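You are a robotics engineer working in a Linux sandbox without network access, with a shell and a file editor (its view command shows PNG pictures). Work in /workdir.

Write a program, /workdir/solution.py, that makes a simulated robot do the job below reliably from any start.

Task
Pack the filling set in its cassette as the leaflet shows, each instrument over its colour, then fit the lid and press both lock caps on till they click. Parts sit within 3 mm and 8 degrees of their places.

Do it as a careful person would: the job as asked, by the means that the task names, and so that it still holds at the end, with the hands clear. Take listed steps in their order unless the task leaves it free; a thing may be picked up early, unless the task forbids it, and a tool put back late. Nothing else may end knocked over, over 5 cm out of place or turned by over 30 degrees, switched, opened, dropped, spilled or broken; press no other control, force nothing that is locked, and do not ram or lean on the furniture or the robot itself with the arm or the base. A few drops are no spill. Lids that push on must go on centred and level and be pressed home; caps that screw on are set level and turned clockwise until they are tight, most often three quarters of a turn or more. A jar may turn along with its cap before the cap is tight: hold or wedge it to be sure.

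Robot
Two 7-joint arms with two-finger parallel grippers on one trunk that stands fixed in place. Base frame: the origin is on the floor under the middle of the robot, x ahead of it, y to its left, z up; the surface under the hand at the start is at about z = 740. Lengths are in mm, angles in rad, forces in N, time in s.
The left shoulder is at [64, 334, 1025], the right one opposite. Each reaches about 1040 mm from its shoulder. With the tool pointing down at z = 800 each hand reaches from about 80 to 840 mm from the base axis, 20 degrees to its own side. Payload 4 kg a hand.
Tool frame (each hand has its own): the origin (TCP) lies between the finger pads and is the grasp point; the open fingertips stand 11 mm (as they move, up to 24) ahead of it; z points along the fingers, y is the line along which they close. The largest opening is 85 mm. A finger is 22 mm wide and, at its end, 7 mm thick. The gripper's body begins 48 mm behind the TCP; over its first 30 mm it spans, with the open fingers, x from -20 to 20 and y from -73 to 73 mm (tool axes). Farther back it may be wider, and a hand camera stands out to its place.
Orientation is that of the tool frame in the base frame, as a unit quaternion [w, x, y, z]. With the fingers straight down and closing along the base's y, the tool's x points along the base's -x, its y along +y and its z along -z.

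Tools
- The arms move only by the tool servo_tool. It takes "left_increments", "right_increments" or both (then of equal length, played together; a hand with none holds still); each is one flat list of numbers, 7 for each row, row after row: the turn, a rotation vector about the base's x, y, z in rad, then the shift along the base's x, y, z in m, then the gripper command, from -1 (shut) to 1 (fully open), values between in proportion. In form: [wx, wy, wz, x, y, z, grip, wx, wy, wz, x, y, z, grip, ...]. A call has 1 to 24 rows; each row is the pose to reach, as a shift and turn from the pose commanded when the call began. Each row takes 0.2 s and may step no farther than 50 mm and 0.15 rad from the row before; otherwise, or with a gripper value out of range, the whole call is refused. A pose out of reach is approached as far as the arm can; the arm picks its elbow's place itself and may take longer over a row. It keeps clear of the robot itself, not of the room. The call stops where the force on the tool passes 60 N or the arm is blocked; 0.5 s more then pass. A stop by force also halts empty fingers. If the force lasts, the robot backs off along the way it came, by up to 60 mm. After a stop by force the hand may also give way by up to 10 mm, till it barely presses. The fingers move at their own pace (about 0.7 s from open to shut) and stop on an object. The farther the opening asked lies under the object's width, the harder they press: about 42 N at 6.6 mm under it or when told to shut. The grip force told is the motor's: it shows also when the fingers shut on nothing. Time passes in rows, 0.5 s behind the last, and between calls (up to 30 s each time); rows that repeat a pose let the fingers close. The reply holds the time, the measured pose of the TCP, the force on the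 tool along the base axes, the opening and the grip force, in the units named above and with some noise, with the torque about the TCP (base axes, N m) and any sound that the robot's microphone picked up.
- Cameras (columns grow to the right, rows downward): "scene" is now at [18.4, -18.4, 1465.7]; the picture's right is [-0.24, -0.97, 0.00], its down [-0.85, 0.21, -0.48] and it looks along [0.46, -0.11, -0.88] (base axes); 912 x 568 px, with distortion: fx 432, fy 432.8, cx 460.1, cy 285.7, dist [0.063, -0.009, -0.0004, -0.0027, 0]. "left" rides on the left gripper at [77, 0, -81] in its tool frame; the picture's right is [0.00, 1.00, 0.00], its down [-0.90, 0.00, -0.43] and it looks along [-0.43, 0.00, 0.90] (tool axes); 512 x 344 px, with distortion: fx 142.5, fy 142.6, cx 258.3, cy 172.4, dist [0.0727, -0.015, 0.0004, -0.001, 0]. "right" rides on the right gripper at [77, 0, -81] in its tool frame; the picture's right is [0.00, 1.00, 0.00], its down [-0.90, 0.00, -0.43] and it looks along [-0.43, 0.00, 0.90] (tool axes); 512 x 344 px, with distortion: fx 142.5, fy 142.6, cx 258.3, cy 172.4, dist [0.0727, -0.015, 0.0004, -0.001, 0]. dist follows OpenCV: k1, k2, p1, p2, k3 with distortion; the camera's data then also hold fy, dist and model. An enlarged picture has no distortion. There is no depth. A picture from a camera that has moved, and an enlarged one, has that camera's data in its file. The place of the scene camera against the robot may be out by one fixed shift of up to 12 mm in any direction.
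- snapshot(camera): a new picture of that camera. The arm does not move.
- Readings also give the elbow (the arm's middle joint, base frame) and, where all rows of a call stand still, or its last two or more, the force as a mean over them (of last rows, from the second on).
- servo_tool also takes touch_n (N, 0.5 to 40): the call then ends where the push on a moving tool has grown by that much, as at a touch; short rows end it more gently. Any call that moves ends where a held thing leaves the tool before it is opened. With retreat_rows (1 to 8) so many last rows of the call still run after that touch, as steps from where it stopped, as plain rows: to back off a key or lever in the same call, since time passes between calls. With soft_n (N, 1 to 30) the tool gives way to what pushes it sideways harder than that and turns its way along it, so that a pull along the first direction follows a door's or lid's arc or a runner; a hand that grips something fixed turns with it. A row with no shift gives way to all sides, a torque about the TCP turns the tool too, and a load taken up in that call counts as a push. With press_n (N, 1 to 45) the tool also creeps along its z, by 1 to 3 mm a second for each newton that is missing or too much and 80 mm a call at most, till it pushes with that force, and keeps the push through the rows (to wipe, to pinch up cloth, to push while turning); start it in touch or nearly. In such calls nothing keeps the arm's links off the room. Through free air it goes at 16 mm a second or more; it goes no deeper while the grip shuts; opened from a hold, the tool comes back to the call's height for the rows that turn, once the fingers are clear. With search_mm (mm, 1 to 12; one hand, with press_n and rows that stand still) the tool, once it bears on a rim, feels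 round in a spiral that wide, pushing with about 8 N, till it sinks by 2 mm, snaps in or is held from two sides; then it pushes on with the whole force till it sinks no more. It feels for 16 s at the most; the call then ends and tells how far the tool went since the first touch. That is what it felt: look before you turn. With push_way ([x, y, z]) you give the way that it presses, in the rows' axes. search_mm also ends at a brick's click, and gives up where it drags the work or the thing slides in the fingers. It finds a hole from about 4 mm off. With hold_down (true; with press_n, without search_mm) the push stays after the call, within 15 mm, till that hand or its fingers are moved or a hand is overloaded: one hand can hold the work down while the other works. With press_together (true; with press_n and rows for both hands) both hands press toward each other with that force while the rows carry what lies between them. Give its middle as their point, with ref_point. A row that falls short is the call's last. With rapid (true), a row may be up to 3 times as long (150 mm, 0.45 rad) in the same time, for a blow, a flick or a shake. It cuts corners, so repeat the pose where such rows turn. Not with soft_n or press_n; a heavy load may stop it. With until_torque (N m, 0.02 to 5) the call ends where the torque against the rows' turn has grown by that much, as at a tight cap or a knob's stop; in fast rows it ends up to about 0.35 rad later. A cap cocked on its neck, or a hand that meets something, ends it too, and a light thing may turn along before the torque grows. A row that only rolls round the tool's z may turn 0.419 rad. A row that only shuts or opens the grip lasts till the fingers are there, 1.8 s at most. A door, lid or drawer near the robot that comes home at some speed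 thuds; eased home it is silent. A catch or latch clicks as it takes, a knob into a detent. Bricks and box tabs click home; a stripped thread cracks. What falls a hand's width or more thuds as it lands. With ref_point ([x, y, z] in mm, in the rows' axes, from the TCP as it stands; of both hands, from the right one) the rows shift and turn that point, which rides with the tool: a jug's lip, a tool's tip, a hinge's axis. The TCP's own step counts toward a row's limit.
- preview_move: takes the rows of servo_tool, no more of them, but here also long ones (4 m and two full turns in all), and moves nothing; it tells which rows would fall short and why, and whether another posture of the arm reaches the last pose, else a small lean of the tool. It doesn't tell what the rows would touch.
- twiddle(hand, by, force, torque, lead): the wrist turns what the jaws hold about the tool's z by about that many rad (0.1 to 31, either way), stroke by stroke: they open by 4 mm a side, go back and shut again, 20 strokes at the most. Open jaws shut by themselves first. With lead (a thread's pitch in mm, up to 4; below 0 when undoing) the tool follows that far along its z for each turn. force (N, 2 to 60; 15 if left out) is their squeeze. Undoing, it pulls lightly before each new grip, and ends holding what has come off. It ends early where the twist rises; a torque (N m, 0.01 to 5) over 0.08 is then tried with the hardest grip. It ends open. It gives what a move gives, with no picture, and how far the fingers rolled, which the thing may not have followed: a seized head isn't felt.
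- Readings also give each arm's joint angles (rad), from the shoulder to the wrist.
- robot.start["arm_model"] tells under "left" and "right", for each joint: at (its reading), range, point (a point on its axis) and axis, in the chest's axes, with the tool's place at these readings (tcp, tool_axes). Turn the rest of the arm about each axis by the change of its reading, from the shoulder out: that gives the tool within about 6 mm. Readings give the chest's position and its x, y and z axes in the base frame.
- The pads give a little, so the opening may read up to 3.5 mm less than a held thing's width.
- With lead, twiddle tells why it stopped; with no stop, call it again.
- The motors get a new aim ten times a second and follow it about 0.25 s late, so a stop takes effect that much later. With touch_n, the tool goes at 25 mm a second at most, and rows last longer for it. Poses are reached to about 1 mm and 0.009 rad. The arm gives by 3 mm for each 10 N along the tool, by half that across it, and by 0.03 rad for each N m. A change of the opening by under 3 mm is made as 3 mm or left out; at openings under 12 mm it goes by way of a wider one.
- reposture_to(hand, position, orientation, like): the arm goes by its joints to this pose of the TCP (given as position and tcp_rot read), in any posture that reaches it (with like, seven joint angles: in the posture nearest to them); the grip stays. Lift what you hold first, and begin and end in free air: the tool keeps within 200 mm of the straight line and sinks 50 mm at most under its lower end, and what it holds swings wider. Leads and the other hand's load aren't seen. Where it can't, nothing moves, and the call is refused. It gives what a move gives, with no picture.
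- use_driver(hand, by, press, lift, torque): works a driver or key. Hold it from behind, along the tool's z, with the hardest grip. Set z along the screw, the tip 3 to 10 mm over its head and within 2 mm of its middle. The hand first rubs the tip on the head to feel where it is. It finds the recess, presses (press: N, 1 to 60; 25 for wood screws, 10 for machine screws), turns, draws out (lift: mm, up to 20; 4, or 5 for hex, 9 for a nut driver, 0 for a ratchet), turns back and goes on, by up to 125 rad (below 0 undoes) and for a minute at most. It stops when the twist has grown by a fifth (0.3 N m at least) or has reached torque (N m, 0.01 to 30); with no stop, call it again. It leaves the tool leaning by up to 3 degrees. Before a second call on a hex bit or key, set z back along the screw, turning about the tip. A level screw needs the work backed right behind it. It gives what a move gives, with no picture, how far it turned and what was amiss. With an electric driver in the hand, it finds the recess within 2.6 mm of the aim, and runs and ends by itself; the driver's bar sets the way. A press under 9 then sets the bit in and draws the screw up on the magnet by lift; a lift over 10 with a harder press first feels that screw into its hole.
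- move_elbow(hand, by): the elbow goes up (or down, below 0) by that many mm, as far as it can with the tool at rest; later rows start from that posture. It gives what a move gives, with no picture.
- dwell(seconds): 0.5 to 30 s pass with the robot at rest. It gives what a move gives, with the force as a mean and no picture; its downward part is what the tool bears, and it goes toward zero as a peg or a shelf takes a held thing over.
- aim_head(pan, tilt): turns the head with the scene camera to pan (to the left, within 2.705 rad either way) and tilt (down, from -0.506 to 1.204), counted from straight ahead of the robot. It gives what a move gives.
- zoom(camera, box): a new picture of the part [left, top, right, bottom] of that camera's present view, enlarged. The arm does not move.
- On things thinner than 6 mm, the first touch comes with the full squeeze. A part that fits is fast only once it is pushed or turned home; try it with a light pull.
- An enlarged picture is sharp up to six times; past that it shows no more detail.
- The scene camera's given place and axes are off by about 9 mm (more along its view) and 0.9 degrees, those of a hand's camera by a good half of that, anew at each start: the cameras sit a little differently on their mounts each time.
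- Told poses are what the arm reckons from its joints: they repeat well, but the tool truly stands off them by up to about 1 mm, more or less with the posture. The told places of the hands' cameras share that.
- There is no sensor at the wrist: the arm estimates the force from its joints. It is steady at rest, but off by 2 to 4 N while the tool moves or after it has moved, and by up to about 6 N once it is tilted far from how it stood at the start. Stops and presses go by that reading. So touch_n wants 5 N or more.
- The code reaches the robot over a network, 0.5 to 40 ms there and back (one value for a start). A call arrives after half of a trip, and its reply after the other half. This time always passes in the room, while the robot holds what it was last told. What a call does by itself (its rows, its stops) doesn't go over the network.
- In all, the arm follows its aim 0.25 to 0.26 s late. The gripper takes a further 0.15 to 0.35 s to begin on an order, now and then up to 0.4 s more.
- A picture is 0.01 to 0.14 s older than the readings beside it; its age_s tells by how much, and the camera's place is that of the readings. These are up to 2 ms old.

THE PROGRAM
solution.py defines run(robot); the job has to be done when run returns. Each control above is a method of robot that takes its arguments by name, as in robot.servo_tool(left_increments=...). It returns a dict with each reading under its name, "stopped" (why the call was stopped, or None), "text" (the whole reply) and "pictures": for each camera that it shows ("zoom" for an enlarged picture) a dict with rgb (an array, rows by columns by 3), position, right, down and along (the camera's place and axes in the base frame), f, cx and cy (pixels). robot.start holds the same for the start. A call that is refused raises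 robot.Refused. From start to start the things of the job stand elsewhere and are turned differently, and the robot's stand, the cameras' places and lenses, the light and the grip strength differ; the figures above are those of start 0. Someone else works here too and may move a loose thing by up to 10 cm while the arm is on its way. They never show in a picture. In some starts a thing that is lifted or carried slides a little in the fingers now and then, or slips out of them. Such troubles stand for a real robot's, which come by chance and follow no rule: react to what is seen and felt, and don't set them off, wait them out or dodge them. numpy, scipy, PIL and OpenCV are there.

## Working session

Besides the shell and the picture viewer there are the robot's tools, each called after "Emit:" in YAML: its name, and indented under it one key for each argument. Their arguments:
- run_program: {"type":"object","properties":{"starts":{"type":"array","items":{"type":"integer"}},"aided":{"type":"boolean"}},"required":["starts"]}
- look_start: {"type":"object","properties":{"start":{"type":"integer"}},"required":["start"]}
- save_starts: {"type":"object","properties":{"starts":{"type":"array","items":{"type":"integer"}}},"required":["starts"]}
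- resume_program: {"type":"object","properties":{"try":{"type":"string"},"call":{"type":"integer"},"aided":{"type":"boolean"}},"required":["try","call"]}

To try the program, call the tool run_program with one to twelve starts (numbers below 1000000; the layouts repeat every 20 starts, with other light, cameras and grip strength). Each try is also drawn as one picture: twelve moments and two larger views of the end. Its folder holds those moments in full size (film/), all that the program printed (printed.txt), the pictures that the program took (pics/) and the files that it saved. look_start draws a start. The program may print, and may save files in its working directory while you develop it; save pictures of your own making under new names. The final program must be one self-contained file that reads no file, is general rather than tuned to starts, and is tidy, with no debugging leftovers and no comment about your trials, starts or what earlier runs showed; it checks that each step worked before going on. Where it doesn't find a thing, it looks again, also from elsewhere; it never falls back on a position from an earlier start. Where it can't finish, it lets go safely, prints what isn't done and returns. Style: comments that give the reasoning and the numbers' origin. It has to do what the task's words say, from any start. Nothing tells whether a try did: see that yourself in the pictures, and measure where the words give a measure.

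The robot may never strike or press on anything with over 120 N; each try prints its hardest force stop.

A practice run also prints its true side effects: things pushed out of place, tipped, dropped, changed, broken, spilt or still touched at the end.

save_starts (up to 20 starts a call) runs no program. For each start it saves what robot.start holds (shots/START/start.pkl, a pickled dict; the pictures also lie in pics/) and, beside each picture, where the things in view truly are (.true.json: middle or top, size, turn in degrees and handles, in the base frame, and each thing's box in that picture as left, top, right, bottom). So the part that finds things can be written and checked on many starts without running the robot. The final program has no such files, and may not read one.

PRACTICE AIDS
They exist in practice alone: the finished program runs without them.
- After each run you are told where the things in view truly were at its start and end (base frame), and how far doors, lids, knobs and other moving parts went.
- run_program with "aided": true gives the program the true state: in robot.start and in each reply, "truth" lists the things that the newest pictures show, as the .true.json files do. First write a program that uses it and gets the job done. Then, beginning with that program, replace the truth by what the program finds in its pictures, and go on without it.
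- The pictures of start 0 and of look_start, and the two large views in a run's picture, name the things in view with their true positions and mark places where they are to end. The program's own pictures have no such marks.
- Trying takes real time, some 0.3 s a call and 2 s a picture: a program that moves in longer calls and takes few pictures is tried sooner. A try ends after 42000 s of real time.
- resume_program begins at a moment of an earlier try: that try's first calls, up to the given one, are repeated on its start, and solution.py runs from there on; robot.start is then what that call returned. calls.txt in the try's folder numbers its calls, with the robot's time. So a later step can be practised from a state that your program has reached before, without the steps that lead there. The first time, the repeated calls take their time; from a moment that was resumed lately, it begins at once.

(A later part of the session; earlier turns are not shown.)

```bash
cd /workdir && cat src/3_vision.py
```

```text
# ---------------------------------------------------------------- seeing

HUES = {"red": 0, "orange": 28, "yellow": 52, "green": 138, "teal": 185, "blue": 215, "purple": 262, "pink": 322}
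FAINT = 0.02  # the slope of an edge that counts by half: a step of about 5 % in brightness
ON_A_SURFACE = np.diag([10, 10, 0, 0, 0, 10.0])[[0, 1, 5]]  # each row: a likely change of a pose
ANYHOW = np.diag([10, 10, 5, 8, 8, 10.0])
BETWEEN_PADS = np.diag([0.1, 1, 0.1, 0.3, 0.1, 0.1])  # in the tool's axes: the fingers may meet off the middle
PLACE_PITCH = 2.5
# Agreements: no wrong thing reaches the first, the right one reaches the second even in poor light, and a
# fit under the third is not worth a closer look.
GOOD, FAIR, POOR = 0.55, 0.42, 0.3

Edges = namedtuple("Edges", "points pixels normals weights merits share")
Fit = namedtuple("Fit", "agreement pose")  # the agreement with the pictures runs from 0 to 1


def best_of(fits):
    return max(fits, key=lambda fit: fit.agreement, default=Fit(0.0, None))


def sample(image, pixels):
    """The image at these pixels (rows by columns by 2), interpolated."""
    return cv2.remap(image, pixels.astype(np.float32), None, cv2.INTER_LINEAR, borderMode=cv2.BORDER_REPLICATE)


def slopes(image):
    return [cv2.Scharr(image, cv2.CV_32F, dx, 1 - dx, scale=1 / 32) for dx in (1, 0)]


def edge_strength(products, nx, ny, faint):
    """From 0 to 1, how much the colour changes along the normal (nx, ny) and not along the edge."""
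    xx, xy, yy = products
    squared = np.clip(nx * nx * xx + 2 * nx * ny * xy + ny * ny * yy, 0, xx + yy)
    across, along = np.sqrt(squared), np.sqrt(xx + yy - squared)
    contrast = np.maximum(across - 1.5 * along, 0)
    return contrast / (contrast + faint), across


def slope_products(gx, gy):
    return [np.einsum("...c,...c", a, b) for a, b in ((gx, gx), (gx, gy), (gy, gy))]


class View:
    """An enlarged, and so undistorted, picture of a hand camera."""

    def __init__(self, picture, frame, tool, opening, mount):
        self.focal, self.centre = picture["f"], np.array([picture["cx"], picture["cy"]])
        self.rgb, self.size = picture["rgb"], np.array(picture["rgb"].shape[1::-1])
        self.tool, self.opening = tool, opening
        told = shift(picture["position"])
        told[:3, :3] = Rotation.from_matrix(np.c_[picture["right"], picture["down"], picture["along"]]).as_matrix()
        self.in_tool = inverse(frame @ tool) @ told
        self.remount(mount)
        # On a logarithmic scale an edge is as strong in the arm's shadow as in full light. Colour counts
        # more than brightness, or the green and blue handles would fade into the teal board.
        tone = np.log(self.rgb.astype(np.float32) + 20)
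        self.tone = tone + 1.5 * (tone - tone.mean(axis=2, keepdims=True))
        self.gx, self.gy = slopes(cv2.GaussianBlur(self.tone, (0, 0), 0.8))
        self.hsv = cv2.cvtColor(cv2.blur(self.rgb, (3, 3)).astype(np.float32), cv2.COLOR_RGB2HSV)

    def remount(self, mount):
        """Correct the camera's told place by a shift and turn in the tool frame."""
        self.camera = self.tool @ nudged(self.in_tool, mount)
        self.eye = self.camera[:3, 3]

    def project(self, points):
        local = (points - self.eye) @ self.camera[:3, :3]
        return self.focal * local[..., :2] / np.maximum(local[..., 2:], 1) + self.centre

    def scale(self, point):
        """Pixels to the mm at that point."""
        return self.focal / max((point - self.eye) @ self.camera[:3, 2], 1)

    @cached_property
    def clear(self):
        """A mask that is 1 where the fingers leave the view free, and 0 at the picture's rim."""
        u, v = np.meshgrid(*(np.linspace(0, n - 1, n // 4) for n in self.size))
        rays = np.c_[(np.c_[u.ravel(), v.ravel()] - self.centre) / self.focal, np.ones(u.size)]
        return cv2.resize(self.shows(apply(self.camera, 400 * rays)).reshape(u.shape).astype(np.uint8), self.size)

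    def unexplained(self, things):
        """The clear mask, less the edges of things that are known."""
        mask = self.clear.copy()
        for shape, pose in things:
            index = shape.seen_from(apply(inverse(pose), self.eye))
            index = index[self.shows(apply(pose, shape.points[index]))]
            half = shape.tangents[index] * shape.lengths[index, None] / 2
            ends = self.project(apply(pose, shape.points[index, None] + np.stack([half, -half], axis=1)))
            cv2.polylines(mask, list(ends.round().astype(np.int32)), False, 0, 3)
        return mask

    def shows(self, points, others=()):
        """Which points are in the picture and hidden by neither the fingers nor the other things."""
        pixels = self.project(points)
        shown = np.all((pixels > 3) & (pixels < self.size - 4), axis=1)
        for shape, pose in [(gripper(round(self.opening), False), self.tool), *others]:
            back = inverse(pose)
            shown[shown] = ~shape.hides(apply(back, points[shown]), apply(back, self.eye), 0.5)
        return shown

    def coloured(self, points, colour):
        """Which of these points, all in the picture, have that colour. Pink is pale, and steel may be tinted."""
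        column, row = self.project(points).round().astype(int).T
        hue, saturation, _ = self.hsv[row, column].T
        if colour == "grey":
            return saturation < 0.24
        nearest = np.abs(wrapped(hue[:, None] - list(HUES.values()))).argmin(axis=1)
        return (nearest == list(HUES).index(colour)) & (saturation > (0.1 if colour == "pink" else 0.3))

    def edges(self, shape, pose, reach, others=()):
        """Pair each visible edge point of the shape with an edge of the picture at most reach pixels off."""
        index = shape.seen_from(apply(inverse(pose), self.eye))
        whole = shape.lengths[index].sum()
        index = index[self.shows(apply(pose, shape.points[index]), others)]
        if not len(index):
            return None
        points = shape.points[index]
        pixels = self.project(apply(pose, points))
        run = self.project(apply(pose, points + shape.tangents[index])) - pixels
        normals = run[:, ::-1] * [-1, 1] / (np.linalg.norm(run, axis=1, keepdims=True) + 1e-9)
        steps = np.arange(-np.ceil(reach) - 0.5, np.ceil(reach) + 0.6, 0.5)
        line = pixels[:, None] + steps[:, None] * normals[:, None]
        gx, gy, (nx, ny) = sample(self.gx, line), sample(self.gy, line), normals.T[..., None]
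        strength, slope = edge_strength(slope_products(gx, gy), nx, ny, FAINT)
        strength *= (shape.owner[index, None] != SLOT) | (gx.sum(axis=2) * nx + gy.sum(axis=2) * ny < 0)
        before, here, after = slope[:, :-2], slope[:, 1:-1], slope[:, 2:]
        peaks = (here >= before) & (here > after)
        merit = peaks * strength[:, 1:-1] * np.exp(-(steps[1:-1] / reach) ** 2)
        best = np.arange(len(index)), merit.argmax(axis=1)
        vertex = 0.25 * (before - after)[best] / np.minimum((before - 2 * here + after)[best], -1e-9)
        offsets = steps[1:-1][best[1]] + np.clip(vertex, -0.5, 0.5)
        weights = shape.lengths[index] * np.linalg.norm(run, axis=1) / self.scale(pose[:3, 3]) + 1e-9
        return Edges(points, pixels + offsets[:, None] * normals, normals, weights, merit[best],
                     shape.lengths[index].sum() / whole)

    def agreement(self, shape, pose, others):
        """How well the picture bears out the shape's edges, given that models and arms are good to 0.8 mm."""
        edges = self.edges(shape, pose, max(0.8 * self.scale(pose[:3, 3]), 1.5), others)
        # A sliver of a shape proves little, so less than a third of its edges counts in proportion.
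        return np.average(edges.merits, weights=edges.weights) * min(1, 3 * edges.share) if edges else 0.0

    def misfit(self, edges, pose):
        """The weighted distances in pixels between a shape's edges and their partners."""
        apart = np.sum((self.project(apply(pose, edges.points)) - edges.pixels) * edges.normals, axis=1)
        return apart * np.sqrt(edges.weights * edges.merits)


def improved(residuals, values):
    """One Gauss-Newton step, on values that are scaled to be about 1."""
    now = residuals(values)
    slope = np.array([residuals(values + step) - now for step in 1e-3 * np.eye(len(values))]).T / 1e-3
    return values - np.linalg.lstsq(slope, now, rcond=None)[0]


def refine(shape, start, views, others=(), freedom=ON_A_SURFACE, slack=1.5):
    """Fit a pose that is about slack mm off; the agreement is that of the worst view."""
    others = [(thing, place) for thing, place in others if distance(place, start) < thing.radius + shape.radius + 30]
    values, pose = np.zeros(len(freedom)), start
    for _ in range(25):
        reaches = [max(slack * view.scale(pose[:3, 3]), 1.5) for view in views]
        pairs = [(view, view.edges(shape, pose, reach, others)) for view, reach in zip(views, reaches)]
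        if any(edges is None for _, edges in pairs):
            return Fit(0.0, start)

        def residuals(trial):
            moved = nudged(start, trial @ freedom)
            return np.concatenate([trial] + [view.misfit(edges, moved) for view, edges in pairs])

        values, last = improved(residuals, values), pose
        pose = nudged(start, values @ freedom)
        if np.abs(apply(pose - last, shape.corners)).max() < slack / 8 + 0.02:
            if max(reaches) == 1.5:
                break
            slack /= 2
    return Fit(min(view.agreement(shape, pose, others) for view in views), pose)


def grid(xs, ys, pitch=PLACE_PITCH):
    """Places (x, y) within these limits."""
    return np.stack(np.meshgrid(np.arange(*xs, pitch), np.arange(*ys, pitch)), axis=-1).reshape(-1, 2)


def search(views, masks, shape, rest, places, turned, count, spread):
    """The likeliest poses of a shape near these places, scored; rest gives its height, tilt and rough heading.

    The pictures are redrawn as a map of the level of each edge. There perspective is gone, and one
    outline can be slid over all the places at once, as long as they are seen from about the same side.
    """
    middle = np.r_[places.mean(axis=0), rest[2, 3]]
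    ray = np.mean([view.eye for view in views], axis=0) - middle
    radius = np.linalg.norm(apply(rest, shape.corners)[:, :2], axis=1).max()
    scale = min(view.scale(middle) for view in views)
    cell = max(1.2 / scale, radius / 70, 0.4)
    border = int(radius / cell) + 2
    low = places.min(axis=0) - spread
    inner = ((places.max(axis=0) + spread - low) / cell).astype(int) + 1
    xs, ys = (low[k] + cell * np.arange(-border, inner[k] + border) for k in (0, 1))
    ground = np.stack(np.meshgrid(xs, ys, [0.0], indexing="ij"), axis=-1)[:, :, 0]
    tones = [cv2.GaussianBlur(view.tone, (0, 0), 0.6 * cell * scale) for view in views]

    @lru_cache(maxsize=None)
    def maps(height):
        """The strength of edges at this height, for each of eight directions."""
        across = np.radians(np.arange(90, 270, 22.5, np.float32))[:, None, None]
        strengths = []
        for view, tone, mask in zip(views, tones, masks):
            pixels = view.project(ground + height * Z)
            products = slope_products(*slopes(sample(tone, pixels))[::-1])
            strengths.append(edge_strength(products, np.cos(across), np.sin(across), 1.5 * FAINT)[0])
            strengths[-1][:, sample(mask, pixels) == 0] = 0.25  # neither for nor against
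        return np.mean(strengths, axis=0)

    best, best_turn = np.zeros(inner, np.float32), np.zeros(inner)
    step = np.degrees(2 * cell / radius)
    for about in step * np.arange(-(turned // step), turned // step + 1):
        pose = turn(Z, about) @ rest
        index = shape.seen_from(apply(inverse(pose), ray + rest[2, 3] * Z))
        points, tangents = apply(pose, shape.points[index]), shape.tangents[index] @ pose[:3, :3].T
        runs = (tangents - tangents[:, 2:] * ray / ray[2])[:, :2]  # how the edges run on the maps
        weights = shape.lengths[index] * np.linalg.norm(runs, axis=1)
        directions = np.round(np.degrees(np.arctan2(runs[:, 1], runs[:, 0])) / 22.5).astype(int) % 8
        cells, heights = np.round(points[:, :2] / cell).astype(int) + border, np.round(points[:, 2] / 1.5) * 1.5
        score = np.zeros(inner, np.float32)
        for (i, j), height, k, weight in zip(cells, heights, directions, weights / weights.sum()):
            cv2.scaleAdd(maps(height)[k, i:i + inner[0], j:j + inner[1]], weight, score, score)
        best_turn[score > best] = about
        best = np.maximum(best, score)

    allowed = np.zeros(inner, np.uint8)
    allowed[tuple(((places - low) / cell).astype(int).T)] = 1
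    best *= cv2.dilate(allowed, np.ones((int(2 * spread / cell) | 1,) * 2, np.uint8))
    guesses = []
    while len(guesses) < count and best.max() > 0:
        i, j = np.unravel_index(best.argmax(), best.shape)
        guesses.append(Fit(best[i, j], shift(*(low + cell * np.array([i, j])), 0) @ turn(Z, best_turn[i, j]) @ rest))
        cv2.circle(best, (int(j), int(i)), int(min(radius / 4, 7) / cell), 0, -1)
    return guesses


def search_near(view, mask, shape, pose, span, turned):
    rest = shift(*-pose[:2, 3], 0) @ pose
    return [guess.pose for guess in search([view], [mask], shape, rest, pose[None, :2, 3], turned, 2, span)]


def follow(shape, pose, view, others, span):
    """The best fit at the same height, within span mm and a few degrees of a pose."""
    guesses = search_near(view, view.unexplained(others), shape, pose, span, 4)
    return best_of(refine(shape, guess, [view], others) for guess in [pose, *guesses])


def best_first(fits):
    return sorted(fits, key=lambda fit: -fit.agreement)


def ranked(part, fits):
    """The best fit at each place, the best of them first."""
    kept = []
    for fit in best_first(fits):
        if all(part.apart(fit.pose, better.pose)[0] > 12 for better in kept):
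            kept.append(fit)
    return kept


def spot(part, views, others, surfaces):
    """Fits of a part anywhere in a pair of views, the best first; surfaces are pairs of a height and its places."""
    def judged(fit, handicap=0.0):
        """The fit, marked down where the part's body would be of the wrong colour."""
        core = apply(fit.pose, part.shape.core)
        right = np.concatenate([view.coloured(core[view.shows(core, others)], part.colour) for view in views])
        return Fit(fit.agreement * min(1, 2 * right.sum() / max(len(right), 1)) - handicap, fit.pose)

    shape, masks, guesses = part.shape, [view.unexplained(others) for view in views], []
    before = turn(Z, yaw(part.seat if part.pose is None else part.pose))
    for (height, places), rest in itertools.product(surfaces, part.rests):
        rest = shift(0, 0, height) @ before @ rest
        turned = 0 if part.axis is Z and rest[2, 2] > 0.999 else 90
        middles = level(places, part.middle(rest)[2])
        for view in views:
            middles = middles[view.shows(middles)]
        middles = middles[np.any([view.coloured(middles, part.colour) for view in views], axis=0)]
        places = middles[views[0].shows(middles, others), :2]
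        tiles = (places - places.min(axis=0, initial=np.inf)) // (80 + 3 * shape.radius)
        for tile in np.unique(tiles, axis=0):
            guesses += search(views, masks, shape, rest, places[np.all(tiles == tile, axis=1)], turned, 4,
                              max(PLACE_PITCH, shape.radius / 6))
    fits = [judged(refine(shape, guess.pose, views, others, slack=2)) for guess in best_first(guesses)[:24]]
    if best_of(fits).agreement < GOOD:
        # A part may also lie askew, but then it touches something. More freedom always fits a little better.
        askew = [refine(shape, fit.pose, views, others, ANYHOW, 3) for fit in ranked(part, fits)[:3]]
        fits += [judged(fit, 0.1) for fit in askew if abs(clearance(shape, fit.pose, others)) < 2]
    return ranked(part, fits)


def as_held(part, hold, view):
    """The hold, corrected by how the part shows between the fingers."""
    expected, axes = view.tool @ inverse(hold.tool), np.kron(np.eye(2), view.tool[:3, :3].T)
    fit = refine(part.shape, expected, [view], (), BETWEEN_PADS @ axes)
    return hold._replace(tool=inverse(part.unspun(fit.pose, expected)) @ view.tool)


def find_cassette(view, near, span, turned):
    """The cassette in the view of a camera that isn't calibrated yet, and may misjudge heights by 16 mm."""
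    guesses = [guess for rise in (-16, -8, 0, 8, 16)
               for guess in search_near(view, view.clear, CASSETTE, shift(0, 0, rise) @ near, span, turned)]
    fit = best_of(refine(CASSETTE, guess, [view], (), ANYHOW, 4) for guess in guesses)
    return fit.pose if fit.agreement > 0.62 else None  # a fit that is out by one row of slots stays below


def calibrate(views):
    """The error of a hand camera's told mount, and the cassette's pose, from views of the cassette.

    Views from several sides fix everything but the camera's height on the tool, which looks the same as
    the cassette's height. So the frame's height has to be right already.
    """
    pairs = [(view, find_cassette(view, SAME, 25, 4)) for view in views]
    pairs = [(view, view.edges(CASSETTE, seen, 1.5)) for view, seen in pairs if seen is not None]
    if len(pairs) < 3:
        return None

    def unpacked(values):
        for view in views:
            view.remount(values[:6])
        return nudged(SAME, values[6:] @ ON_A_SURFACE)

    def residuals(values):
        pose = unpacked(values)
        return np.concatenate([values / 10] + [view.misfit(edges, pose) for view, edges in pairs])

    values = np.zeros(9)
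    for _ in range(4):
        values = improved(residuals, improved(residuals, values))
        pose = unpacked(values)
        pairs = [(view, view.edges(CASSETTE, pose, 2)) for view, _ in pairs]
    return values[:6], pose
```

```bash
cd /workdir && cat src/4_arm.py src/5_plan.py
```

```text
# ---------------------------------------------------------------- moving

UPPER_ARM, FOREARM = 420.0, 314.0  # from the arm model
CLEAR = 60.0  # above everything on the board, the lid's handle on the closed cassette included


class Arm:
    """One arm with its gripper and camera."""

    def __init__(self, robot, side):
        self.robot, self.side = robot, side
        self.outward = 1 if side == "left" else -1
        self.frame, self.mount = SAME, np.zeros(6)  # the base frame serves till the cassette is found
        self.read(robot.start)
        self.aim, self.asked = self.pose, 85.0  # the commanded pose and opening
        model = robot.start["arm_model"][side]
        self.shoulder = np.add(robot.start["chest position"], [*model["point"][0][:2], 0])
        self.sense = -np.sign(np.dot(model["axis"][6], model["tool_axes"][2]))
        self.lens = robot.start["pictures"][side]
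        self.camera = CAMERA.copy()
        self.camera[:3, :3] = self.pose[:3, :3].T @ np.c_[self.lens["right"], self.lens["down"], self.lens["along"]]

    def read(self, reply):
        w, x, y, z = reply[self.side + "_tcp_rot"]
        in_base = shift(reply[self.side + "_position"])
        in_base[:3, :3] = Rotation.from_quat([x, y, z, w]).as_matrix()
        self.pose = inverse(self.frame) @ in_base
        self.elbow = apply(inverse(self.frame), reply[self.side + "_elbow"])
        self.opening = reply[self.side + "_width"]
        self.joints = reply[self.side + "_joint angles"]

    def adopt(self, cassette):
        """Count poses from this newly measured pose of the cassette."""
        self.frame, back = self.frame @ cassette, inverse(cassette)
        self.pose, self.aim, self.shoulder = back @ self.pose, back @ self.aim, apply(back, self.shoulder)

    def to_wrist(self, pose):
        return apply(pose, WRIST) - self.shoulder

    def easy_heading(self, pose):
        """The heading at which the last joint is in the middle of its range, with the elbow on top."""
        x, y, _ = self.to_wrist(pose)
        return np.degrees(np.arctan2(y, x)) + 180

    def twist(self, pose):
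        return wrapped(heading(pose) - self.easy_heading(pose))

    def effort(self, pose):
        """How awkward a pose is: about 1 for each joint that is well toward its limit, infinite beyond."""
        wrist = self.to_wrist(pose)
        reach, raised, twist = np.linalg.norm(wrist), np.linalg.norm(wrist + CLEAR * Z), abs(self.twist(pose))
        if reach < 275 or max(reach, raised) > 724 or twist > 145:
            return np.inf
        along = (UPPER_ARM ** 2 - FOREARM ** 2 + reach ** 2) / (2 * reach)
        up = np.cross(np.cross(wrist, Z), wrist)
        elbow = wrist * along / reach + up / np.linalg.norm(up) * np.sqrt(UPPER_ARM ** 2 - along ** 2)
        bend = angle(wrist - elbow, pose[:3, 2])  # the sixth joint: singular at 0, at its end at 117
        across = -self.outward * (self.easy_heading(pose) - 180)
        if not 18 < bend < 110 or abs(across) > 85:
            return np.inf
        return ((reach - 500) / 220) ** 6 + (twist / 125) ** 6 + ((bend - 64) / 45) ** 6 + (max(across, 0) / 60) ** 4

    def within_reach(self, pose, spare=0.0):
        """The pose, slid level toward or away from the shoulder till the arm is at ease."""
        wrist = self.to_wrist(pose)
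        out = np.linalg.norm(wrist[:2])
        nearest = max(290, 200 + 0.65 * wrist[2])  # any nearer the upper arm stands upright, and may flip
        wanted = np.clip(out, nearest + spare, np.sqrt(705 ** 2 - wrist[2] ** 2) - spare)
        return shift(*(wrist[:2] * (wanted / out - 1)), 0) @ pose

    def over(self, point, height, about):
        """The upright tool at that height and heading, with its camera nearly above a point."""
        return shift(*point[:2], height) @ turn(Z, about) @ DOWN @ shift(-57, 0, 0)

    def path(self, start, target, step, turn_step):
        """Poses along the straight way, turning the way that keeps the last joint in its range."""
        first, last = (self.easy_heading(pose) + self.twist(pose) for pose in (start, target))
        if start is self.aim:
            wound = self.easy_heading(start) + self.sense * np.degrees(self.joints[6])
            first = wound + wrapped(first - wound)
        upright = turn(Z, -first) @ start
        lean = rotation_between(upright, turn(Z, -last) @ target)
        count = int(max(distance(start, target) / step, (abs(last - first) + np.linalg.norm(lean)) / turn_step)) + 1
        poses = []
        for share in np.arange(1, count + 1) / count:
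            poses.append(turn(Z, first + share * (last - first)) @ turn(lean, share) @ upright)
            poses[-1][:3, 3] = (start + share * (target - start))[:3, 3]
        return poses

    def rows(self, poses):
        to_base, grip = self.frame[:3, :3], np.clip(self.asked / 42.5 - 1, -1, 1)
        rows = [[*to_base @ np.radians(rotation_between(self.aim, pose)), *to_base @ (pose - self.aim)[:3, 3] / 1000,
                 grip] for pose in poses]
        return {self.side + "_increments": np.ravel(rows).tolist()}

    def can_reach(self, targets):
        """Ask the robot whether it could go to these poses one after the other."""
        poses = [self.aim]
        for target in targets:
            poses += self.path(poses[-1], target, 300, 60)
        return "fall short" not in self.robot.preview_move(**self.rows(poses[1:]))["text"]

    def play(self, poses, **options):
        """Send one call, and keep track of the pose that the robot takes as commanded."""
        reply = self.robot.servo_tool(**self.rows(poses), **options)
        self.read(reply)
        start, self.aim = self.aim, poses[-1]
        way = (self.aim - start)[:3, 3]
        if "row's line" in reply["text"] and way.any():
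            self.aim = shift(way * ((self.pose - self.aim)[:3, 3] @ way) / (way @ way)) @ self.aim
        elif reply["stopped"] or "press_n" in options:
            self.aim = self.pose
        return reply

    def move(self, target, opening=None, step=45.0, **options):
        """Go straight to a pose; tells whether the tool got there."""
        self.asked = self.asked if opening is None else opening
        poses = self.path(self.aim, target, step, 8) + [target] * 2  # a row may turn by 8.6; the last two settle
        for begin in range(0, len(poses), 24):
            if self.play(poses[begin:begin + 24], **options)["stopped"]:
                return False
        error = np.r_[(self.pose - target)[:3, 3], rotation_between(target, self.pose)]
        if np.linalg.norm(error) > 3:
            self.aim = self.pose
            return False
        # The joints' steps leave 0.25 mm of scatter, so only a share of an error is taken as lasting.
        self.aim = nudged(self.aim, 0.3 * error)
        return True

    def travel(self, target, opening=None):
        """A long move through free air."""
        arrived = self.move(target, opening)
        sideways = np.cross(Z, self.to_wrist(self.pose))
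        if abs((self.elbow - self.shoulder) @ sideways) > 90 * np.linalg.norm(sideways):
            self.read(self.robot.move_elbow(hand=self.side, by=150))  # keeps it off the side walls
        return arrived

    def at_ease(self, y):
        """A high pose in the middle of the reach."""
        place = shift(self.shoulder[0] + 410, y, 200)
        return place @ turn(Z, self.easy_heading(place @ DOWN)) @ DOWN

    def unwind(self):
        """Take the posture that the planner counts on: the elbow on top, and no joint wound up."""
        ready = self.at_ease(self.outward * 260)
        in_base = self.frame @ ready
        x, y, z, w = Rotation.from_matrix(in_base[:3, :3]).as_quat()
        self.read(self.robot.reposture_to(hand=self.side, position=in_base[:3, 3].tolist(), orientation=[w, x, y, z],
                                          like=[0, 0.4, 0, 1.6, 0, 1.2, 0]))
        self.aim = self.pose

    def park(self):
        """Get out of the other arm's way."""
        if self.joints[1] < 0:
            self.travel(self.at_ease(self.outward * 260))
            self.unwind()
        self.travel(self.at_ease(self.outward * 410), 0)

    def grip(self, opening):
        self.asked = opening
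        self.play([self.aim])

    def feel_down(self, target, beyond, step=2.0):
        """Lower the tool to a pose and at most that far beyond; tells how high above it the tool bore.

        The arm gives by up to 3 mm for each 10 N, and its pose is read far more finely than its force. So
        a touch shows as a lag, and steps of 2 mm keep the push under about 12 N.
        """
        for height in np.arange(-beyond, max((self.aim - target)[2, 3] - 1, 1 - beyond), step)[::-1]:
            stopped = self.play([shift(0, 0, height) @ target])["stopped"]
            if stopped or (self.pose - self.aim)[2, 3] > 1.2:
                break
        return (self.pose - target)[2, 3]

    def look(self, points, margin=0.0):
        """An enlarged picture that holds these points with a margin around them."""
        size = np.array(self.lens["rgb"].shape[1::-1])
        around = (np.reshape(points, (-1, 1, 3)) + box((-margin, margin), (-margin, margin), [0])).reshape(-1, 3)
        local = apply(inverse(self.pose @ nudged(self.camera, self.mount)), around)
        flat = np.clip(local[:, :2] / np.maximum(local[:, 2:], 1), -1.5, 1.5)
        squared = np.sum(flat ** 2, axis=1, keepdims=True)
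        k1, k2 = self.lens["dist"][:2]
        pixels = flat * (1 + k1 * squared + k2 * squared ** 2) * self.lens["f"] + [self.lens["cx"], self.lens["cy"]]
        # More than four times only blurs the edges; less than 1.4 times only adds the gripper and the room.
        half = size / 2 * np.clip((np.ptp(pixels, axis=0) / size).max(), 1 / 4, 1 / 1.4)
        middle = np.clip((pixels.min(axis=0) + pixels.max(axis=0)) / 2, half, size - half)
        corners = np.r_[middle - half, middle + half].round().astype(int).tolist()
        picture = self.robot.zoom(camera=self.side, box=corners)["pictures"]["zoom"]
        return View(picture, self.frame, self.pose, self.opening, self.mount)


# ---------------------------------------------------------------- planning

MARGIN, RELEASE = 7.0, 3.5  # how much wider than a part the fingers open to take it, and to let it go
Plan = namedtuple("Plan", "arm hold source target")  # source and target are poses of the part


def lifted(tool, part=None, pose=None):
    """The tool, raised till it and the part that it holds in that pose clear everything."""
    corners = apply(tool, gripper(0).corners)
    if part:
        corners = np.vstack([corners, apply(pose, part.shape.corners)])
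    return shift(0, 0, max(CLEAR - corners[:, 2].min(), 0)) @ tool


def backed(tool):
    """The tool drawn back along its axis, with the fingers off the part."""
    return tool @ shift(0, 0, -28)


class Stop:
    """A pose of a part, and what it costs each arm to work there with each hold.

    The cost is that of the best of the part's spins, and the pose with that spin is kept beside it.
    """

    def __init__(self, part, pose, arms, things, final=False):
        self.cost, self.poses = np.full((len(arms), len(part.holds)), np.inf), {}
        for spin, (h, hold) in itertools.product(part.spins, enumerate(part.holds)):
            tool = pose @ spin @ hold.tool
            if tool[2, 2] > -0.6 or abs(tool[2, 1]) > 0.45:  # the tool leans by 53 at most, the pads by 27
                continue
            costs = np.array([arm.effort(tool) for arm in arms]) + angle(tool[:3, 2], -Z) / 10 + hold.penalty
            if np.any(costs < self.cost[:, h]):
                shut, narrow, wide = (clearance(gripper(hold.width + more), tool, things)
                                      for more in (0, RELEASE, MARGIN))
                # A finger that brushes a wall as it lets go does no harm; one that comes to fetch must be free.
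                if min(shut, narrow + 1.5 * final) < 0.3:
                    continue
                costs += max(2.5 - min(shut, narrow if final else max(wide, 0)), 0) ** 2
                for a in np.flatnonzero(costs < self.cost[:, h]):
                    self.cost[a, h], self.poses[a, h] = costs[a], pose @ spin


def free_places(part, things):
    """A few places on the board, well apart, with room for the part and the fingers round it."""
    radius = part.shape.radius
    places = grid(*(BOARD + [[radius], [-radius]]).T, 20)
    taken = np.vstack([apply(pose, thing.points)[:, :2] for thing, pose in things if thing is not FURNITURE])
    room = KDTree(taken).query(places)[0] - radius
    room[np.all(np.abs(places) < 100, axis=1)] = 0
    merit = np.where(room > 8, np.minimum(room, 45) - np.linalg.norm(places - part.pose[:2, 3], axis=1) / 20, -np.inf)
    chosen = []
    while len(chosen) < 3 and np.isfinite(merit.max(initial=-np.inf)):
        chosen.append(places[merit.argmax()])
        merit[np.linalg.norm(places - chosen[-1], axis=1) < 120] = -np.inf
    return chosen


def plans(part, arms, extra, things):
    """Ways to bring a part to its seat, or a step nearer to it, the best first; extra is a cost for each arm.

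    Where no one hold suits both ends, the part is set down on the board, turned or stood up, once or twice.
    """
    source, seat = Stop(part, part.pose, arms, things), Stop(part, part.seat, arms, things, final=True)
    source.cost += np.reshape(extra, (-1, 1))
    regrasp = 15.0
    onward = {seat: 0.0}
    if np.min(source.cost + seat.cost) > regrasp and part.shape is not CARD:  # the card would fall over
        rests = part.rests[:2] if part.axis is Z else part.rests[-1:]
        stops = [Stop(part, shift(*place, 0) @ turn(Z, about) @ rest, arms, things)
                 for place in free_places(part, things) for rest in rests
                 for about in (range(0, 360, 30) if part.axis is not Z or rest is not SAME else [0])]
        for _ in range(2):
            onward = {stop: regrasp + min(np.min(stop.cost + then.cost) + rest for then, rest in onward.items())
                      for stop in stops} | {seat: 0.0}
    choices = [(source.cost[key] + stop.cost[key] + rest, key, stop)
               for stop, rest in onward.items() for key in source.poses.keys() & stop.poses.keys()]
    for cost, (a, h), stop in sorted(choices, key=lambda choice: choice[0]):
        if np.isfinite(cost):
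            yield Plan(arms[a], part.holds[h], source.poses[a, h], stop.poses[a, h])
```

```bash
cd /workdir && cat src/6_job.py; cat dev/harness.py; cat build.sh; cat src/0_*
```

```text
# ---------------------------------------------------------------- the job

STATIONS = [np.array([-70, y, 0.0]) for y in (70, 250, -70, -250)]  # the views from these cover the bench
# Places to try round a seat, along and across the part. The rims leave about 0.8 mm either way.
NUDGES = sorted(itertools.product((0, 1.2, -1.2, 2.4, -2.4), (0, 1.1, -1.1)), key=np.linalg.norm)


class Unfinished(Exception):
    """The job can't go on."""


class Job:
    def __init__(self, robot):
        self.arms = [Arm(robot, side) for side in ("left", "right")]
        self.arm = None  # the one that is at work; the other is parked
        self.contents, self.lid, self.caps = filling_set()
        self.parts = [*self.contents, self.lid, *self.caps]
        self.fixtures = [(FURNITURE, SAME), (CASSETTE, SAME), (RIMS, SAME)]
        self.begun = False  # till then nothing can lie in the cassette

    def others(self, part):
        known = [other for other in self.parts if other is not part and other.pose is not None]
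        return self.fixtures + [(other.shape, other.pose) for other in known]

    def use(self, arm):
        if self.arm not in (None, arm):
            self.arm.park()
        self.arm = arm
        return arm

    # ------------------------------------------------------------ getting to know the bench

    def find_frame(self):
        """Find the cassette roughly: the hands start high enough to see the whole table."""
        guess = shift(560, 0, 740 - TABLE)
        for step in (0, 1, -1):
            for arm in self.arms:
                if step:
                    arm.travel(arm.within_reach(arm.over([500 + 80 * step, arm.outward * 200], 1000, 180)))
                seen = find_cassette(arm.look(guess[:3, 3], 200), guess, 300, 20)
                if seen is not None:
                    for each in self.arms:
                        each.adopt(shift(seen[:3, 3]) @ turn(Z, yaw(seen)))
                        each.unwind()
                        each.park()
                    return
        raise Unfinished("the cassette is not to be seen")

    def calibrate(self, arm):
        """Feel the height of the empty cassette's floor, then view the cassette from several sides."""
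        floor = shift(-40, 0, FLOOR + fingertip(0)) @ turn(Z, arm.easy_heading(DOWN)) @ DOWN
        arm.travel(lifted(floor), 0)
        arm.move(shift(0, 0, 24) @ floor)
        arm.adopt(shift(0, 0, arm.feel_down(floor, 24)))
        arm.move(lifted(arm.aim))
        views = []
        for height in (130, 170):
            # Turning on one spot would not tell a twist of the camera from a twist of the cassette.
            for twist, x, y, rise in ((-110, -50, 50, 0), (-35, 30, -50, 40), (35, 30, 50, 0), (110, -50, -50, 40)):
                arm.travel(arm.within_reach(arm.over([x, y], height + rise, arm.easy_heading(DOWN) + twist)))
                views.append(arm.look([0, 0, 0], 100))
            result = calibrate(views)
            if result:
                arm.mount = result[0]
                return arm.adopt(result[1])
        raise Unfinished(f"the {arm.side} hand's camera can't make out the cassette")

    def inspect(self, point, span=None):
        """Two views of a place, wide ones or of that span round it.

        They lie apart on a slant, which gives depth to edges of any direction.
        """
        near = self.arms[int(point[1] < 0)]
        arm = self.use(near if self.arm is None or abs(point[1]) > 60 else self.arm)
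        height = 200 if span is None else 80 + span
        middle = arm.within_reach(arm.over(point, height, 180 - arm.outward * 90), 45)
        views = []
        for step in (-0.15 * height, 0.15 * height):
            arm.travel(shift(step, step * arm.outward, 0) @ middle)
            views.append(arm.look(point + box((-200, 190), (-130, 130), [0])) if span is None else arm.look(point, span))
        return views

    def surfaces(self, places):
        """These places, sorted by the heights at which a part may lie there."""
        board = np.all((places > BOARD[0]) & (places < BOARD[1]), axis=1)
        cassette = np.all(np.abs(places) < [95, 100], axis=1)
        tops = [RIM + 3] if self.lid.packed else [FLOOR, 7, 20]  # the lid, or the floor, rims and instruments
        return ([(0, places[board & ~cassette]), (TABLE, places[~board])]
                + [(top, places[cassette]) for top in tops if self.begun])

    def candidates(self, part, point, views):
        places = grid(BENCH[:, 0], np.clip([point[1] - 170, point[1] + 170], *BENCH[:, 1]))
        return spot(part, views, self.others(part), self.surfaces(places))

    def scrutinised(self, part, doubtful):
        """The best fit near a doubtful one, in pictures from close by."""
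        x, y, _ = middle = part.middle(doubtful.pose)
        views = self.inspect(middle, part.shape.radius + 25)
        return best_of(spot(part, views, self.others(part), self.surfaces(grid((x - 25, x + 25), (y - 25, y + 25)))))

    def find(self, part, seen=()):
        """Look for a part in views that were taken before, then where it was last, then all over the bench."""
        last = part.middle(part.seat if part.pose is None else part.pose) * [1, 1, 0]
        tour = [last, *sorted(STATIONS, key=lambda station: np.linalg.norm(station - last))]
        best = Fit(FAIR, None)
        for point, views in itertools.chain(seen, ((point, self.inspect(point)) for point in tour)):
            for fit in self.candidates(part, point, views)[:3]:
                if best.agreement < GOOD and fit.agreement > POOR:
                    best = best_of([best, fit if fit.agreement > GOOD else self.scrutinised(part, fit)])
            if best.agreement >= GOOD:
                break
        if best.pose is None:
            raise Unfinished(f"the {part.name} is not to be seen")
        part.pose = part.levelled(best.pose)

    def survey(self):
        """Calibrate both cameras and find every part.

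        The unmistakable ones come first, so that their edges can't be taken for the others.
        """
        self.find_frame()
        seen = []
        for arm, points in zip(self.arms, (STATIONS[:2], STATIONS[2:])):
            self.calibrate(self.use(arm))
            seen += [(point, self.inspect(point)) for point in points]
        order = sorted(self.parts, key=lambda part: (part.colour == "grey", -part.shape.radius))
        for part in order:
            fit = best_of(fit for point, views in seen for fit in self.candidates(part, point, views))
            if fit.agreement > GOOD:
                part.pose = part.levelled(fit.pose)
                if part.stand:
                    self.fixtures.append((part.stand, part.pose))
        for part in order:
            if part.pose is None:
                self.find(part, seen[::-1])
        self.begun = True

    # ------------------------------------------------------------ handling a part

    def choose(self, part):
        """The best plan that the robot says it can carry out."""
        extra = [0.7 * (arm is not self.arm) for arm in self.arms]
        for plan in itertools.islice(plans(part, self.arms, extra, self.others(part)), 30):
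            source, target = plan.source @ plan.hold.tool, plan.target @ plan.hold.tool
            if self.use(plan.arm).can_reach([lifted(backed(source)), source, lifted(target, part, plan.target),
                                             target, lifted(backed(target))]):
                return plan
        raise Unfinished(f"the {part.name} can't be gripped where it lies")

    def sight(self, part, pose):
        """The part as it shows from where the arm stands, if it is near that pose."""
        span = max(6, part.shape.radius / 2.5)  # a long part also fits fairly well when slid along itself
        fit = follow(part.shape, pose, self.arm.look(apply(pose, part.shape.corners), 12), self.others(part), span)
        return part.unspun(fit.pose, pose) if fit.agreement > FAIR else None

    def holding(self, hold):
        """The pads give, so the opening may read up to 3.5 mm less than the part's width."""
        return abs(self.arm.opening - hold.width) < min(3.5, hold.width / 2)

    def let_go(self, opening):
        self.arm.grip(opening)
        self.arm.move(backed(self.arm.aim), step=15)
        self.arm.move(lifted(self.arm.aim))

    def take(self, part, plan):
        """Grip the part if two looks on the way down show it lying still; returns its pose, or else None."""
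        arm, hold, pose = self.arm, plan.hold, plan.source
        roomy = clearance(gripper(hold.width + MARGIN), pose @ hold.tool, self.others(part)) > 1
        opening = hold.width + (MARGIN if roomy else RELEASE)
        arrived = arm.travel(lifted(backed(pose @ hold.tool)), opening)
        for tolerance in (6, 1.2):
            pose, before = self.sight(part, pose) if arrived else None, pose
            if pose is None or part.apart(pose, before)[0] > tolerance:
                arm.move(lifted(arm.aim))
                return None
            tool = pose @ hold.tool
            arrived = arm.move(backed(tool) if tolerance == 6 else tool, step=10, touch_n=10)
        if arrived:
            arm.grip(0)
            if self.holding(hold):
                return pose
        self.let_go(opening)
        return None

    def refit(self, part, hold):
        """Measure the cassette and the held part in one picture; returns the hold as it truly is.

        The cassette has some play, and the arm's error varies with its posture.
        """
        shape, pose = (LID, self.lid.seat) if self.lid.packed else (CASSETTE, SAME)
        held = self.arm.pose @ inverse(hold.tool)
        view = self.arm.look(np.vstack([box((-95, 95), (-95, 95), [pose[2, 3]]), apply(held, part.shape.corners)]), 5)
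        if part is not self.lid:  # a held lid hides the cassette
            others = [(other.shape, other.pose) for other in self.parts if other.packed and other.shape is not shape]
            fit = follow(shape, pose, view, others + [(part.shape, held)], 4)
            if fit.agreement > GOOD:
                self.arm.adopt(fit.pose @ inverse(pose))
        return as_held(part, hold, view)

    def lower(self, part, hold, target):
        """Carry the part to a pose and feel it into place; tells whether it is down."""
        arm = self.arm
        arm.move(lifted(arm.aim, part, arm.aim @ inverse(hold.tool)), step=20)
        if not (self.holding(hold) and arm.travel(lifted(target @ hold.tool, part, target))):
            return False
        if part.apart(target, part.seat)[0] < 1:
            hold = self.refit(part, hold)
        return self.slot_in(hold, target) if part.shape is CARD else self.set_down(part, hold, target)

    def set_down(self, part, hold, target):
        arm = self.arm
        for along, across in NUDGES:
            tool = target @ shift(along, across, 0) @ hold.tool
            arm.move(shift(0, 0, 14) @ tool, step=10, touch_n=10)  # just above the pins, teeth and rims
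            if not self.holding(hold):
                return False
            # A part that has caught on a rim stands at least 4 mm high; a cap first rests on its pin's bead.
            height = arm.feel_down(tool, 4)
            if height < (5 if part in self.caps else 2.2):
                arm.move(shift(0, 0, height - 0.3) @ tool)
                return True
            arm.move(shift(0, 0, max(height + 4, 14)) @ tool)
        return False

    def slot_in(self, hold, target):
        """Feel the card in between its rails and end posts, which are 8 high and leave it 0.4 mm all round.

        Tilted, its lower corner finds the gap between the rails while both ends are clear of the posts.
        Then that corner is pushed against its post, and the other end swings down just inside the other.
        """
        arm, tilted = self.arm, shift(0, 0, 6.8) @ turn(Y, -7) @ hold.tool
        for across in (0, 0.45, -0.45, 0.9, -0.9, 1.35, -1.35, 0.2, -0.2, 0.7, -0.7, 1.8, -1.8):
            arm.move(target @ shift(4, across, 6) @ tilted, step=10, touch_n=10)
            if not self.holding(hold):
                return False
            if arm.feel_down(target @ shift(4, across, 0) @ tilted, 0, 1.5) > 1.5:  # on a rail it stands 3 higher
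                continue
            for along in (-1.2, -3):
                arm.move(target @ shift(along, across, 0) @ tilted, step=2)
                if arm.feel_down(target @ shift(along, across, 0) @ hold.tool, 0) < 4:
                    arm.move(target @ shift(along + 1.2, across, 0) @ hold.tool)
                    return True
            arm.move(shift(0, 0, 8) @ arm.aim)
        return False

    def seated(self, part):
        """Within two thirds of the 3 mm and 8 degrees allowed."""
        off, turned = part.apart(part.pose, part.seat)
        return off < 2 and turned < 5.5

    def pack(self, part):
        sure = True
        for _ in range(10):
            if not sure:
                self.find(part)
            if self.seated(part):
                part.packed = True
                return
            plan = self.choose(part)
            source, sure = self.take(part, plan), False
            if source is None:
                continue
            down = self.lower(part, plan.hold, plan.target)
            if not down and self.holding(plan.hold):
                self.lower(part, plan.hold, source)  # back, for a fresh grip
            part.pose = self.arm.pose @ inverse(plan.hold.tool)
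            self.let_go(plan.hold.width + RELEASE)
            seen = self.sight(part, plan.target) if down else None
            if seen is not None:
                part.pose, sure = part.levelled(seen), True
        raise Unfinished(f"the {part.name} won't go into its place")

    def check_contents(self):
        """Before the lid hides them: are all parts still where they were put?"""
        views = self.inspect(np.zeros(3))
        for part in self.contents:
            fit = refine(part.shape, part.seat, views, self.others(part), slack=3)
            if fit.agreement < FAIR or part.apart(fit.pose, part.seat)[0] > 2.5:
                part.packed = False
                self.find(part)
                self.pack(part)

    def press(self, cap):
        """Press a cap home with the shut fingertips: in their grip it would slide before it clicks."""
        top = cap.seat @ shift(0, 0, 15 + fingertip(0))
        arm = self.use(self.arms[int(top[1, 3] < 0)])
        tool = top @ turn(Z, arm.easy_heading(top @ DOWN)) @ DOWN
        arm.travel(lifted(tool), 0)
        arm.move(shift(0, 0, 8) @ tool)
        before, clicked = arm.feel_down(tool, 6), False
        for depth in range(2, 20, 2):  # the arm gives 3 mm for 10 N, so this ends at about 55 N
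            reply = arm.play([shift(0, 0, before - depth) @ tool])
            clicked = "snap" in reply["text"] or "click" in reply["text"]
            if clicked or reply["stopped"]:
                break
        arm.move(shift(0, 0, 4) @ tool, step=5)
        after = arm.feel_down(tool, 6)
        arm.move(lifted(tool))
        return clicked or after < -1.2  # home is 2 mm below where the cap rests

    def work(self):
        self.survey()
        for part in self.contents:
            self.pack(part)
        self.check_contents()
        self.pack(self.lid)
        for cap in self.caps:
            self.pack(cap)
            cap.packed = self.press(cap) or self.press(cap)


def run(robot):
    job = Job(robot)
    try:
        job.work()
    except (Unfinished, robot.Refused) as trouble:
        print("Stopped:", trouble)
    if job.arm:
        job.arm.move(lifted(job.arm.aim))
        job.arm.park()
    missing = [part.name for part in job.parts if not part.packed]
    print("Not done: " + ", ".join(missing) if missing else "The set is packed and locked.")


# ---- development logging only
import pickle as _pk, time as _time
np.set_printoptions(precision=2, suppress=True, linewidth=250)
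_L = open('log.txt', 'w', buffering=1); _S = dict(n=0, truth=[], clock=0, calls=0, job=None, tag='', t0=_time.time())
def _log(*a): print(f"[{_S['calls']:4d} {_S['clock']:6.1f}]", *a, file=_L)
def _fmt(p): return 'None' if p is None else f"({p[0,3]:.1f},{p[1,3]:.1f},{p[2,3]:.1f}|{yaw(p):.1f} t{angle(p[:3,2],Z):.0f})"
def _true(part):
    key = part.colour + ' handled' if 'instr' in part.name else part.name
    C = _S.get('C', np.zeros(3))
    return [(np.round(np.array(t['centre']) - C).astype(int).tolist(), t['yaw'], t['tilt']) for t in _S['truth'] if key in t['name']]
class _Robot:
    def __init__(s, r):
        s._r = r; s.start = r.start; s.Refused = r.Refused
        for t in r.start.get('truth') or []:
            if 'cassette' in t['name']: _S['C'] = np.array(t['centre']) * [1, 1, 0] + [0, 0, 750]
    def __getattr__(s, k):
        f = getattr(s._r, k)
        def g(**kw):
            o = f(**kw); _S['calls'] += 1; _S['clock'] = o.get('clock', _S['clock'])
            if k == 'zoom': _S['truth'] = o.get('truth') or []; _S['pic'] = o['pictures']['zoom']
            else:
                _S['reply'] = o
                extra = [l for l in o['text'].split('\n') if not l.startswith(('left', 'right', 'chest', 'head', 'clock')) or 'short' in l]
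                if (extra or o.get('stopped')) and 'every row' not in o['text']: _log('   !', k, o.get('stopped'), str(extra)[:230])
            return o
        return g
def _wrap(cls, name, after):
    f = getattr(cls, name) if cls else globals()[name]
    def g(*a, **k):
        if cls is Job: _S['job'] = a[0]; _S['tag'] = name + ('_' + a[1].name.split()[0] if len(a) > 1 and isinstance(a[1], Part) else '')
        r = f(*a, **k); after(r, *a, **k); return r
    setattr(cls, name, g) if cls else globals().__setitem__(name, g)
def _look(v, arm, *a):
    _S['n'] += 1; j = _S['job']
    _pk.dump(dict(pic=_S['pic'], frame=arm.frame, T=arm.pose, width=arm.opening, mount=arm.mount, hand=arm.side, truth=_S['truth'], C=_S.get('C'),
                  poses=[p.pose for p in j.parts], packed=[p.packed for p in j.parts], fixtures=[f[1] for f in j.fixtures]), open(f"{_S['n']:03d}_{_S['tag']}.pkl", 'wb'))
_wrap(Arm, 'look', _look)
_wrap(Arm, 'feel_down', lambda r, arm, t, *a: _log(f'   feel {r:.2f} off', (arm.pose - t)[:2, 3], 'lag', round((arm.pose - arm.aim)[2, 3], 2), 'F', _S['reply'][arm.side + '_wrist_force'], 'w', arm.opening))
_wrap(Arm, 'move', lambda r, arm, t, *a, **k: r or _log('   MOVE FAILED', (arm.pose - t)[:3, 3], rotation_between(t, arm.pose), arm.joints))
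_wrap(Arm, 'grip', lambda r, arm, o: _log('   grip', o, arm.opening, _S['reply'][arm.side + '_grip_force']))
_wrap(None, 'follow', lambda r, shape, pose, *a, **k: _log(f"   follow #{_S['n']} {r.agreement:.2f}", _fmt(pose), '->', _fmt(r.pose)))
_wrap(None, 'spot', lambda r, part, *a: best_of(r).agreement < .33 or _log(f"   spot #{_S['n']} {part.name}", [f'{f.agreement:.2f}' + _fmt(f.pose) for f in r[:2]]))
_wrap(Job, 'calibrate', lambda r, j, arm: _log('cal', arm.side, arm.mount, arm.frame[:3, 3] - _S.get('C', 0), round(yaw(arm.frame), 2)))
_wrap(Job, 'survey', lambda r, j: _log('survey', [(p.name[:4], _fmt(p.pose)) for p in j.parts], f"{_time.time()-_S['t0']:.0f}s"))
_wrap(Job, 'inspect', lambda r, j, p, *a: _log('inspect', p, a, j.arm.side))
_wrap(Job, 'find', lambda r, j, p, *a: _log('FIND', p.name, _fmt(p.pose), _true(p)))
_wrap(Job, 'choose', lambda r, j, p: _log('plan', p.name, r.arm.side, _fmt(r.source), _fmt(r.target), 'w', r.hold.width, 'lean', round(angle((r.source @ r.hold.tool)[:3, 2], -Z)), round(angle((r.target @ r.hold.tool)[:3, 2], -Z))))
_wrap(Job, 'sight', lambda r, j, p, pose: _log('     true', _true(p)) if _S['truth'] else None)
_wrap(Job, 'refit', lambda r, j, p, h: _log('     held', _fmt(j.arm.pose @ inverse(h.tool)), p.middle(j.arm.pose @ inverse(h.tool)).round(1), j.arm.opening, _true(p)))
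def _held(r, part, hold, view):
    e = view.tool @ inverse(hold.tool); R = np.kron(np.eye(2), view.tool[:3, :3]); a = view.tool @ inverse(r.tool)
    d = lambda q: np.round(np.r_[part.middle(q) - part.middle(e), rotation_between(e, part.unspun(q, e))] @ R, 1).tolist()
    fa = refine(part.shape, a, [view], (), BETWEEN_PADS @ R.T / 10); fb = refine(part.shape, e, [view], (), np.diag([5, 1, 5, 2, 10, 2.]) @ R.T, 3)
    _log(f'     inhand {fa.agreement:.2f}', d(a), f'slid {fb.agreement:.2f}', d(fb.pose)); _S['hold'] = hold
_wrap(None, 'as_held', _held)
_wrap(Job, 'take', lambda r, j, p, pl: r is not None or _log('TAKE FAILED', p.name))
_wrap(Job, 'lower', lambda r, j, p, *a: r or _log('LOWER FAILED', p.name, j.arm.opening))
_wrap(Job, 'pack', lambda r, j, p: _log('packed', p.name, _fmt(p.pose)))
_wrap(Job, 'check_contents', lambda r, j: _log('checked'))
_wrap(Job, 'press', lambda r, j, p: _log('pressed', r))
_run = run
def run(robot):
    _run(_Robot(robot)); _log('end', f"{_time.time()-_S['t0']:.0f}s")
#!/bin/bash
cd /workdir; cat src/[0-9]_*.py > solution.py; [ "$1" = final ] || cat dev/harness.py >> solution.py
python -m py_compile solution.py && rm -rf __pycache__cat: 'src/0_*': No such file or directory
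```

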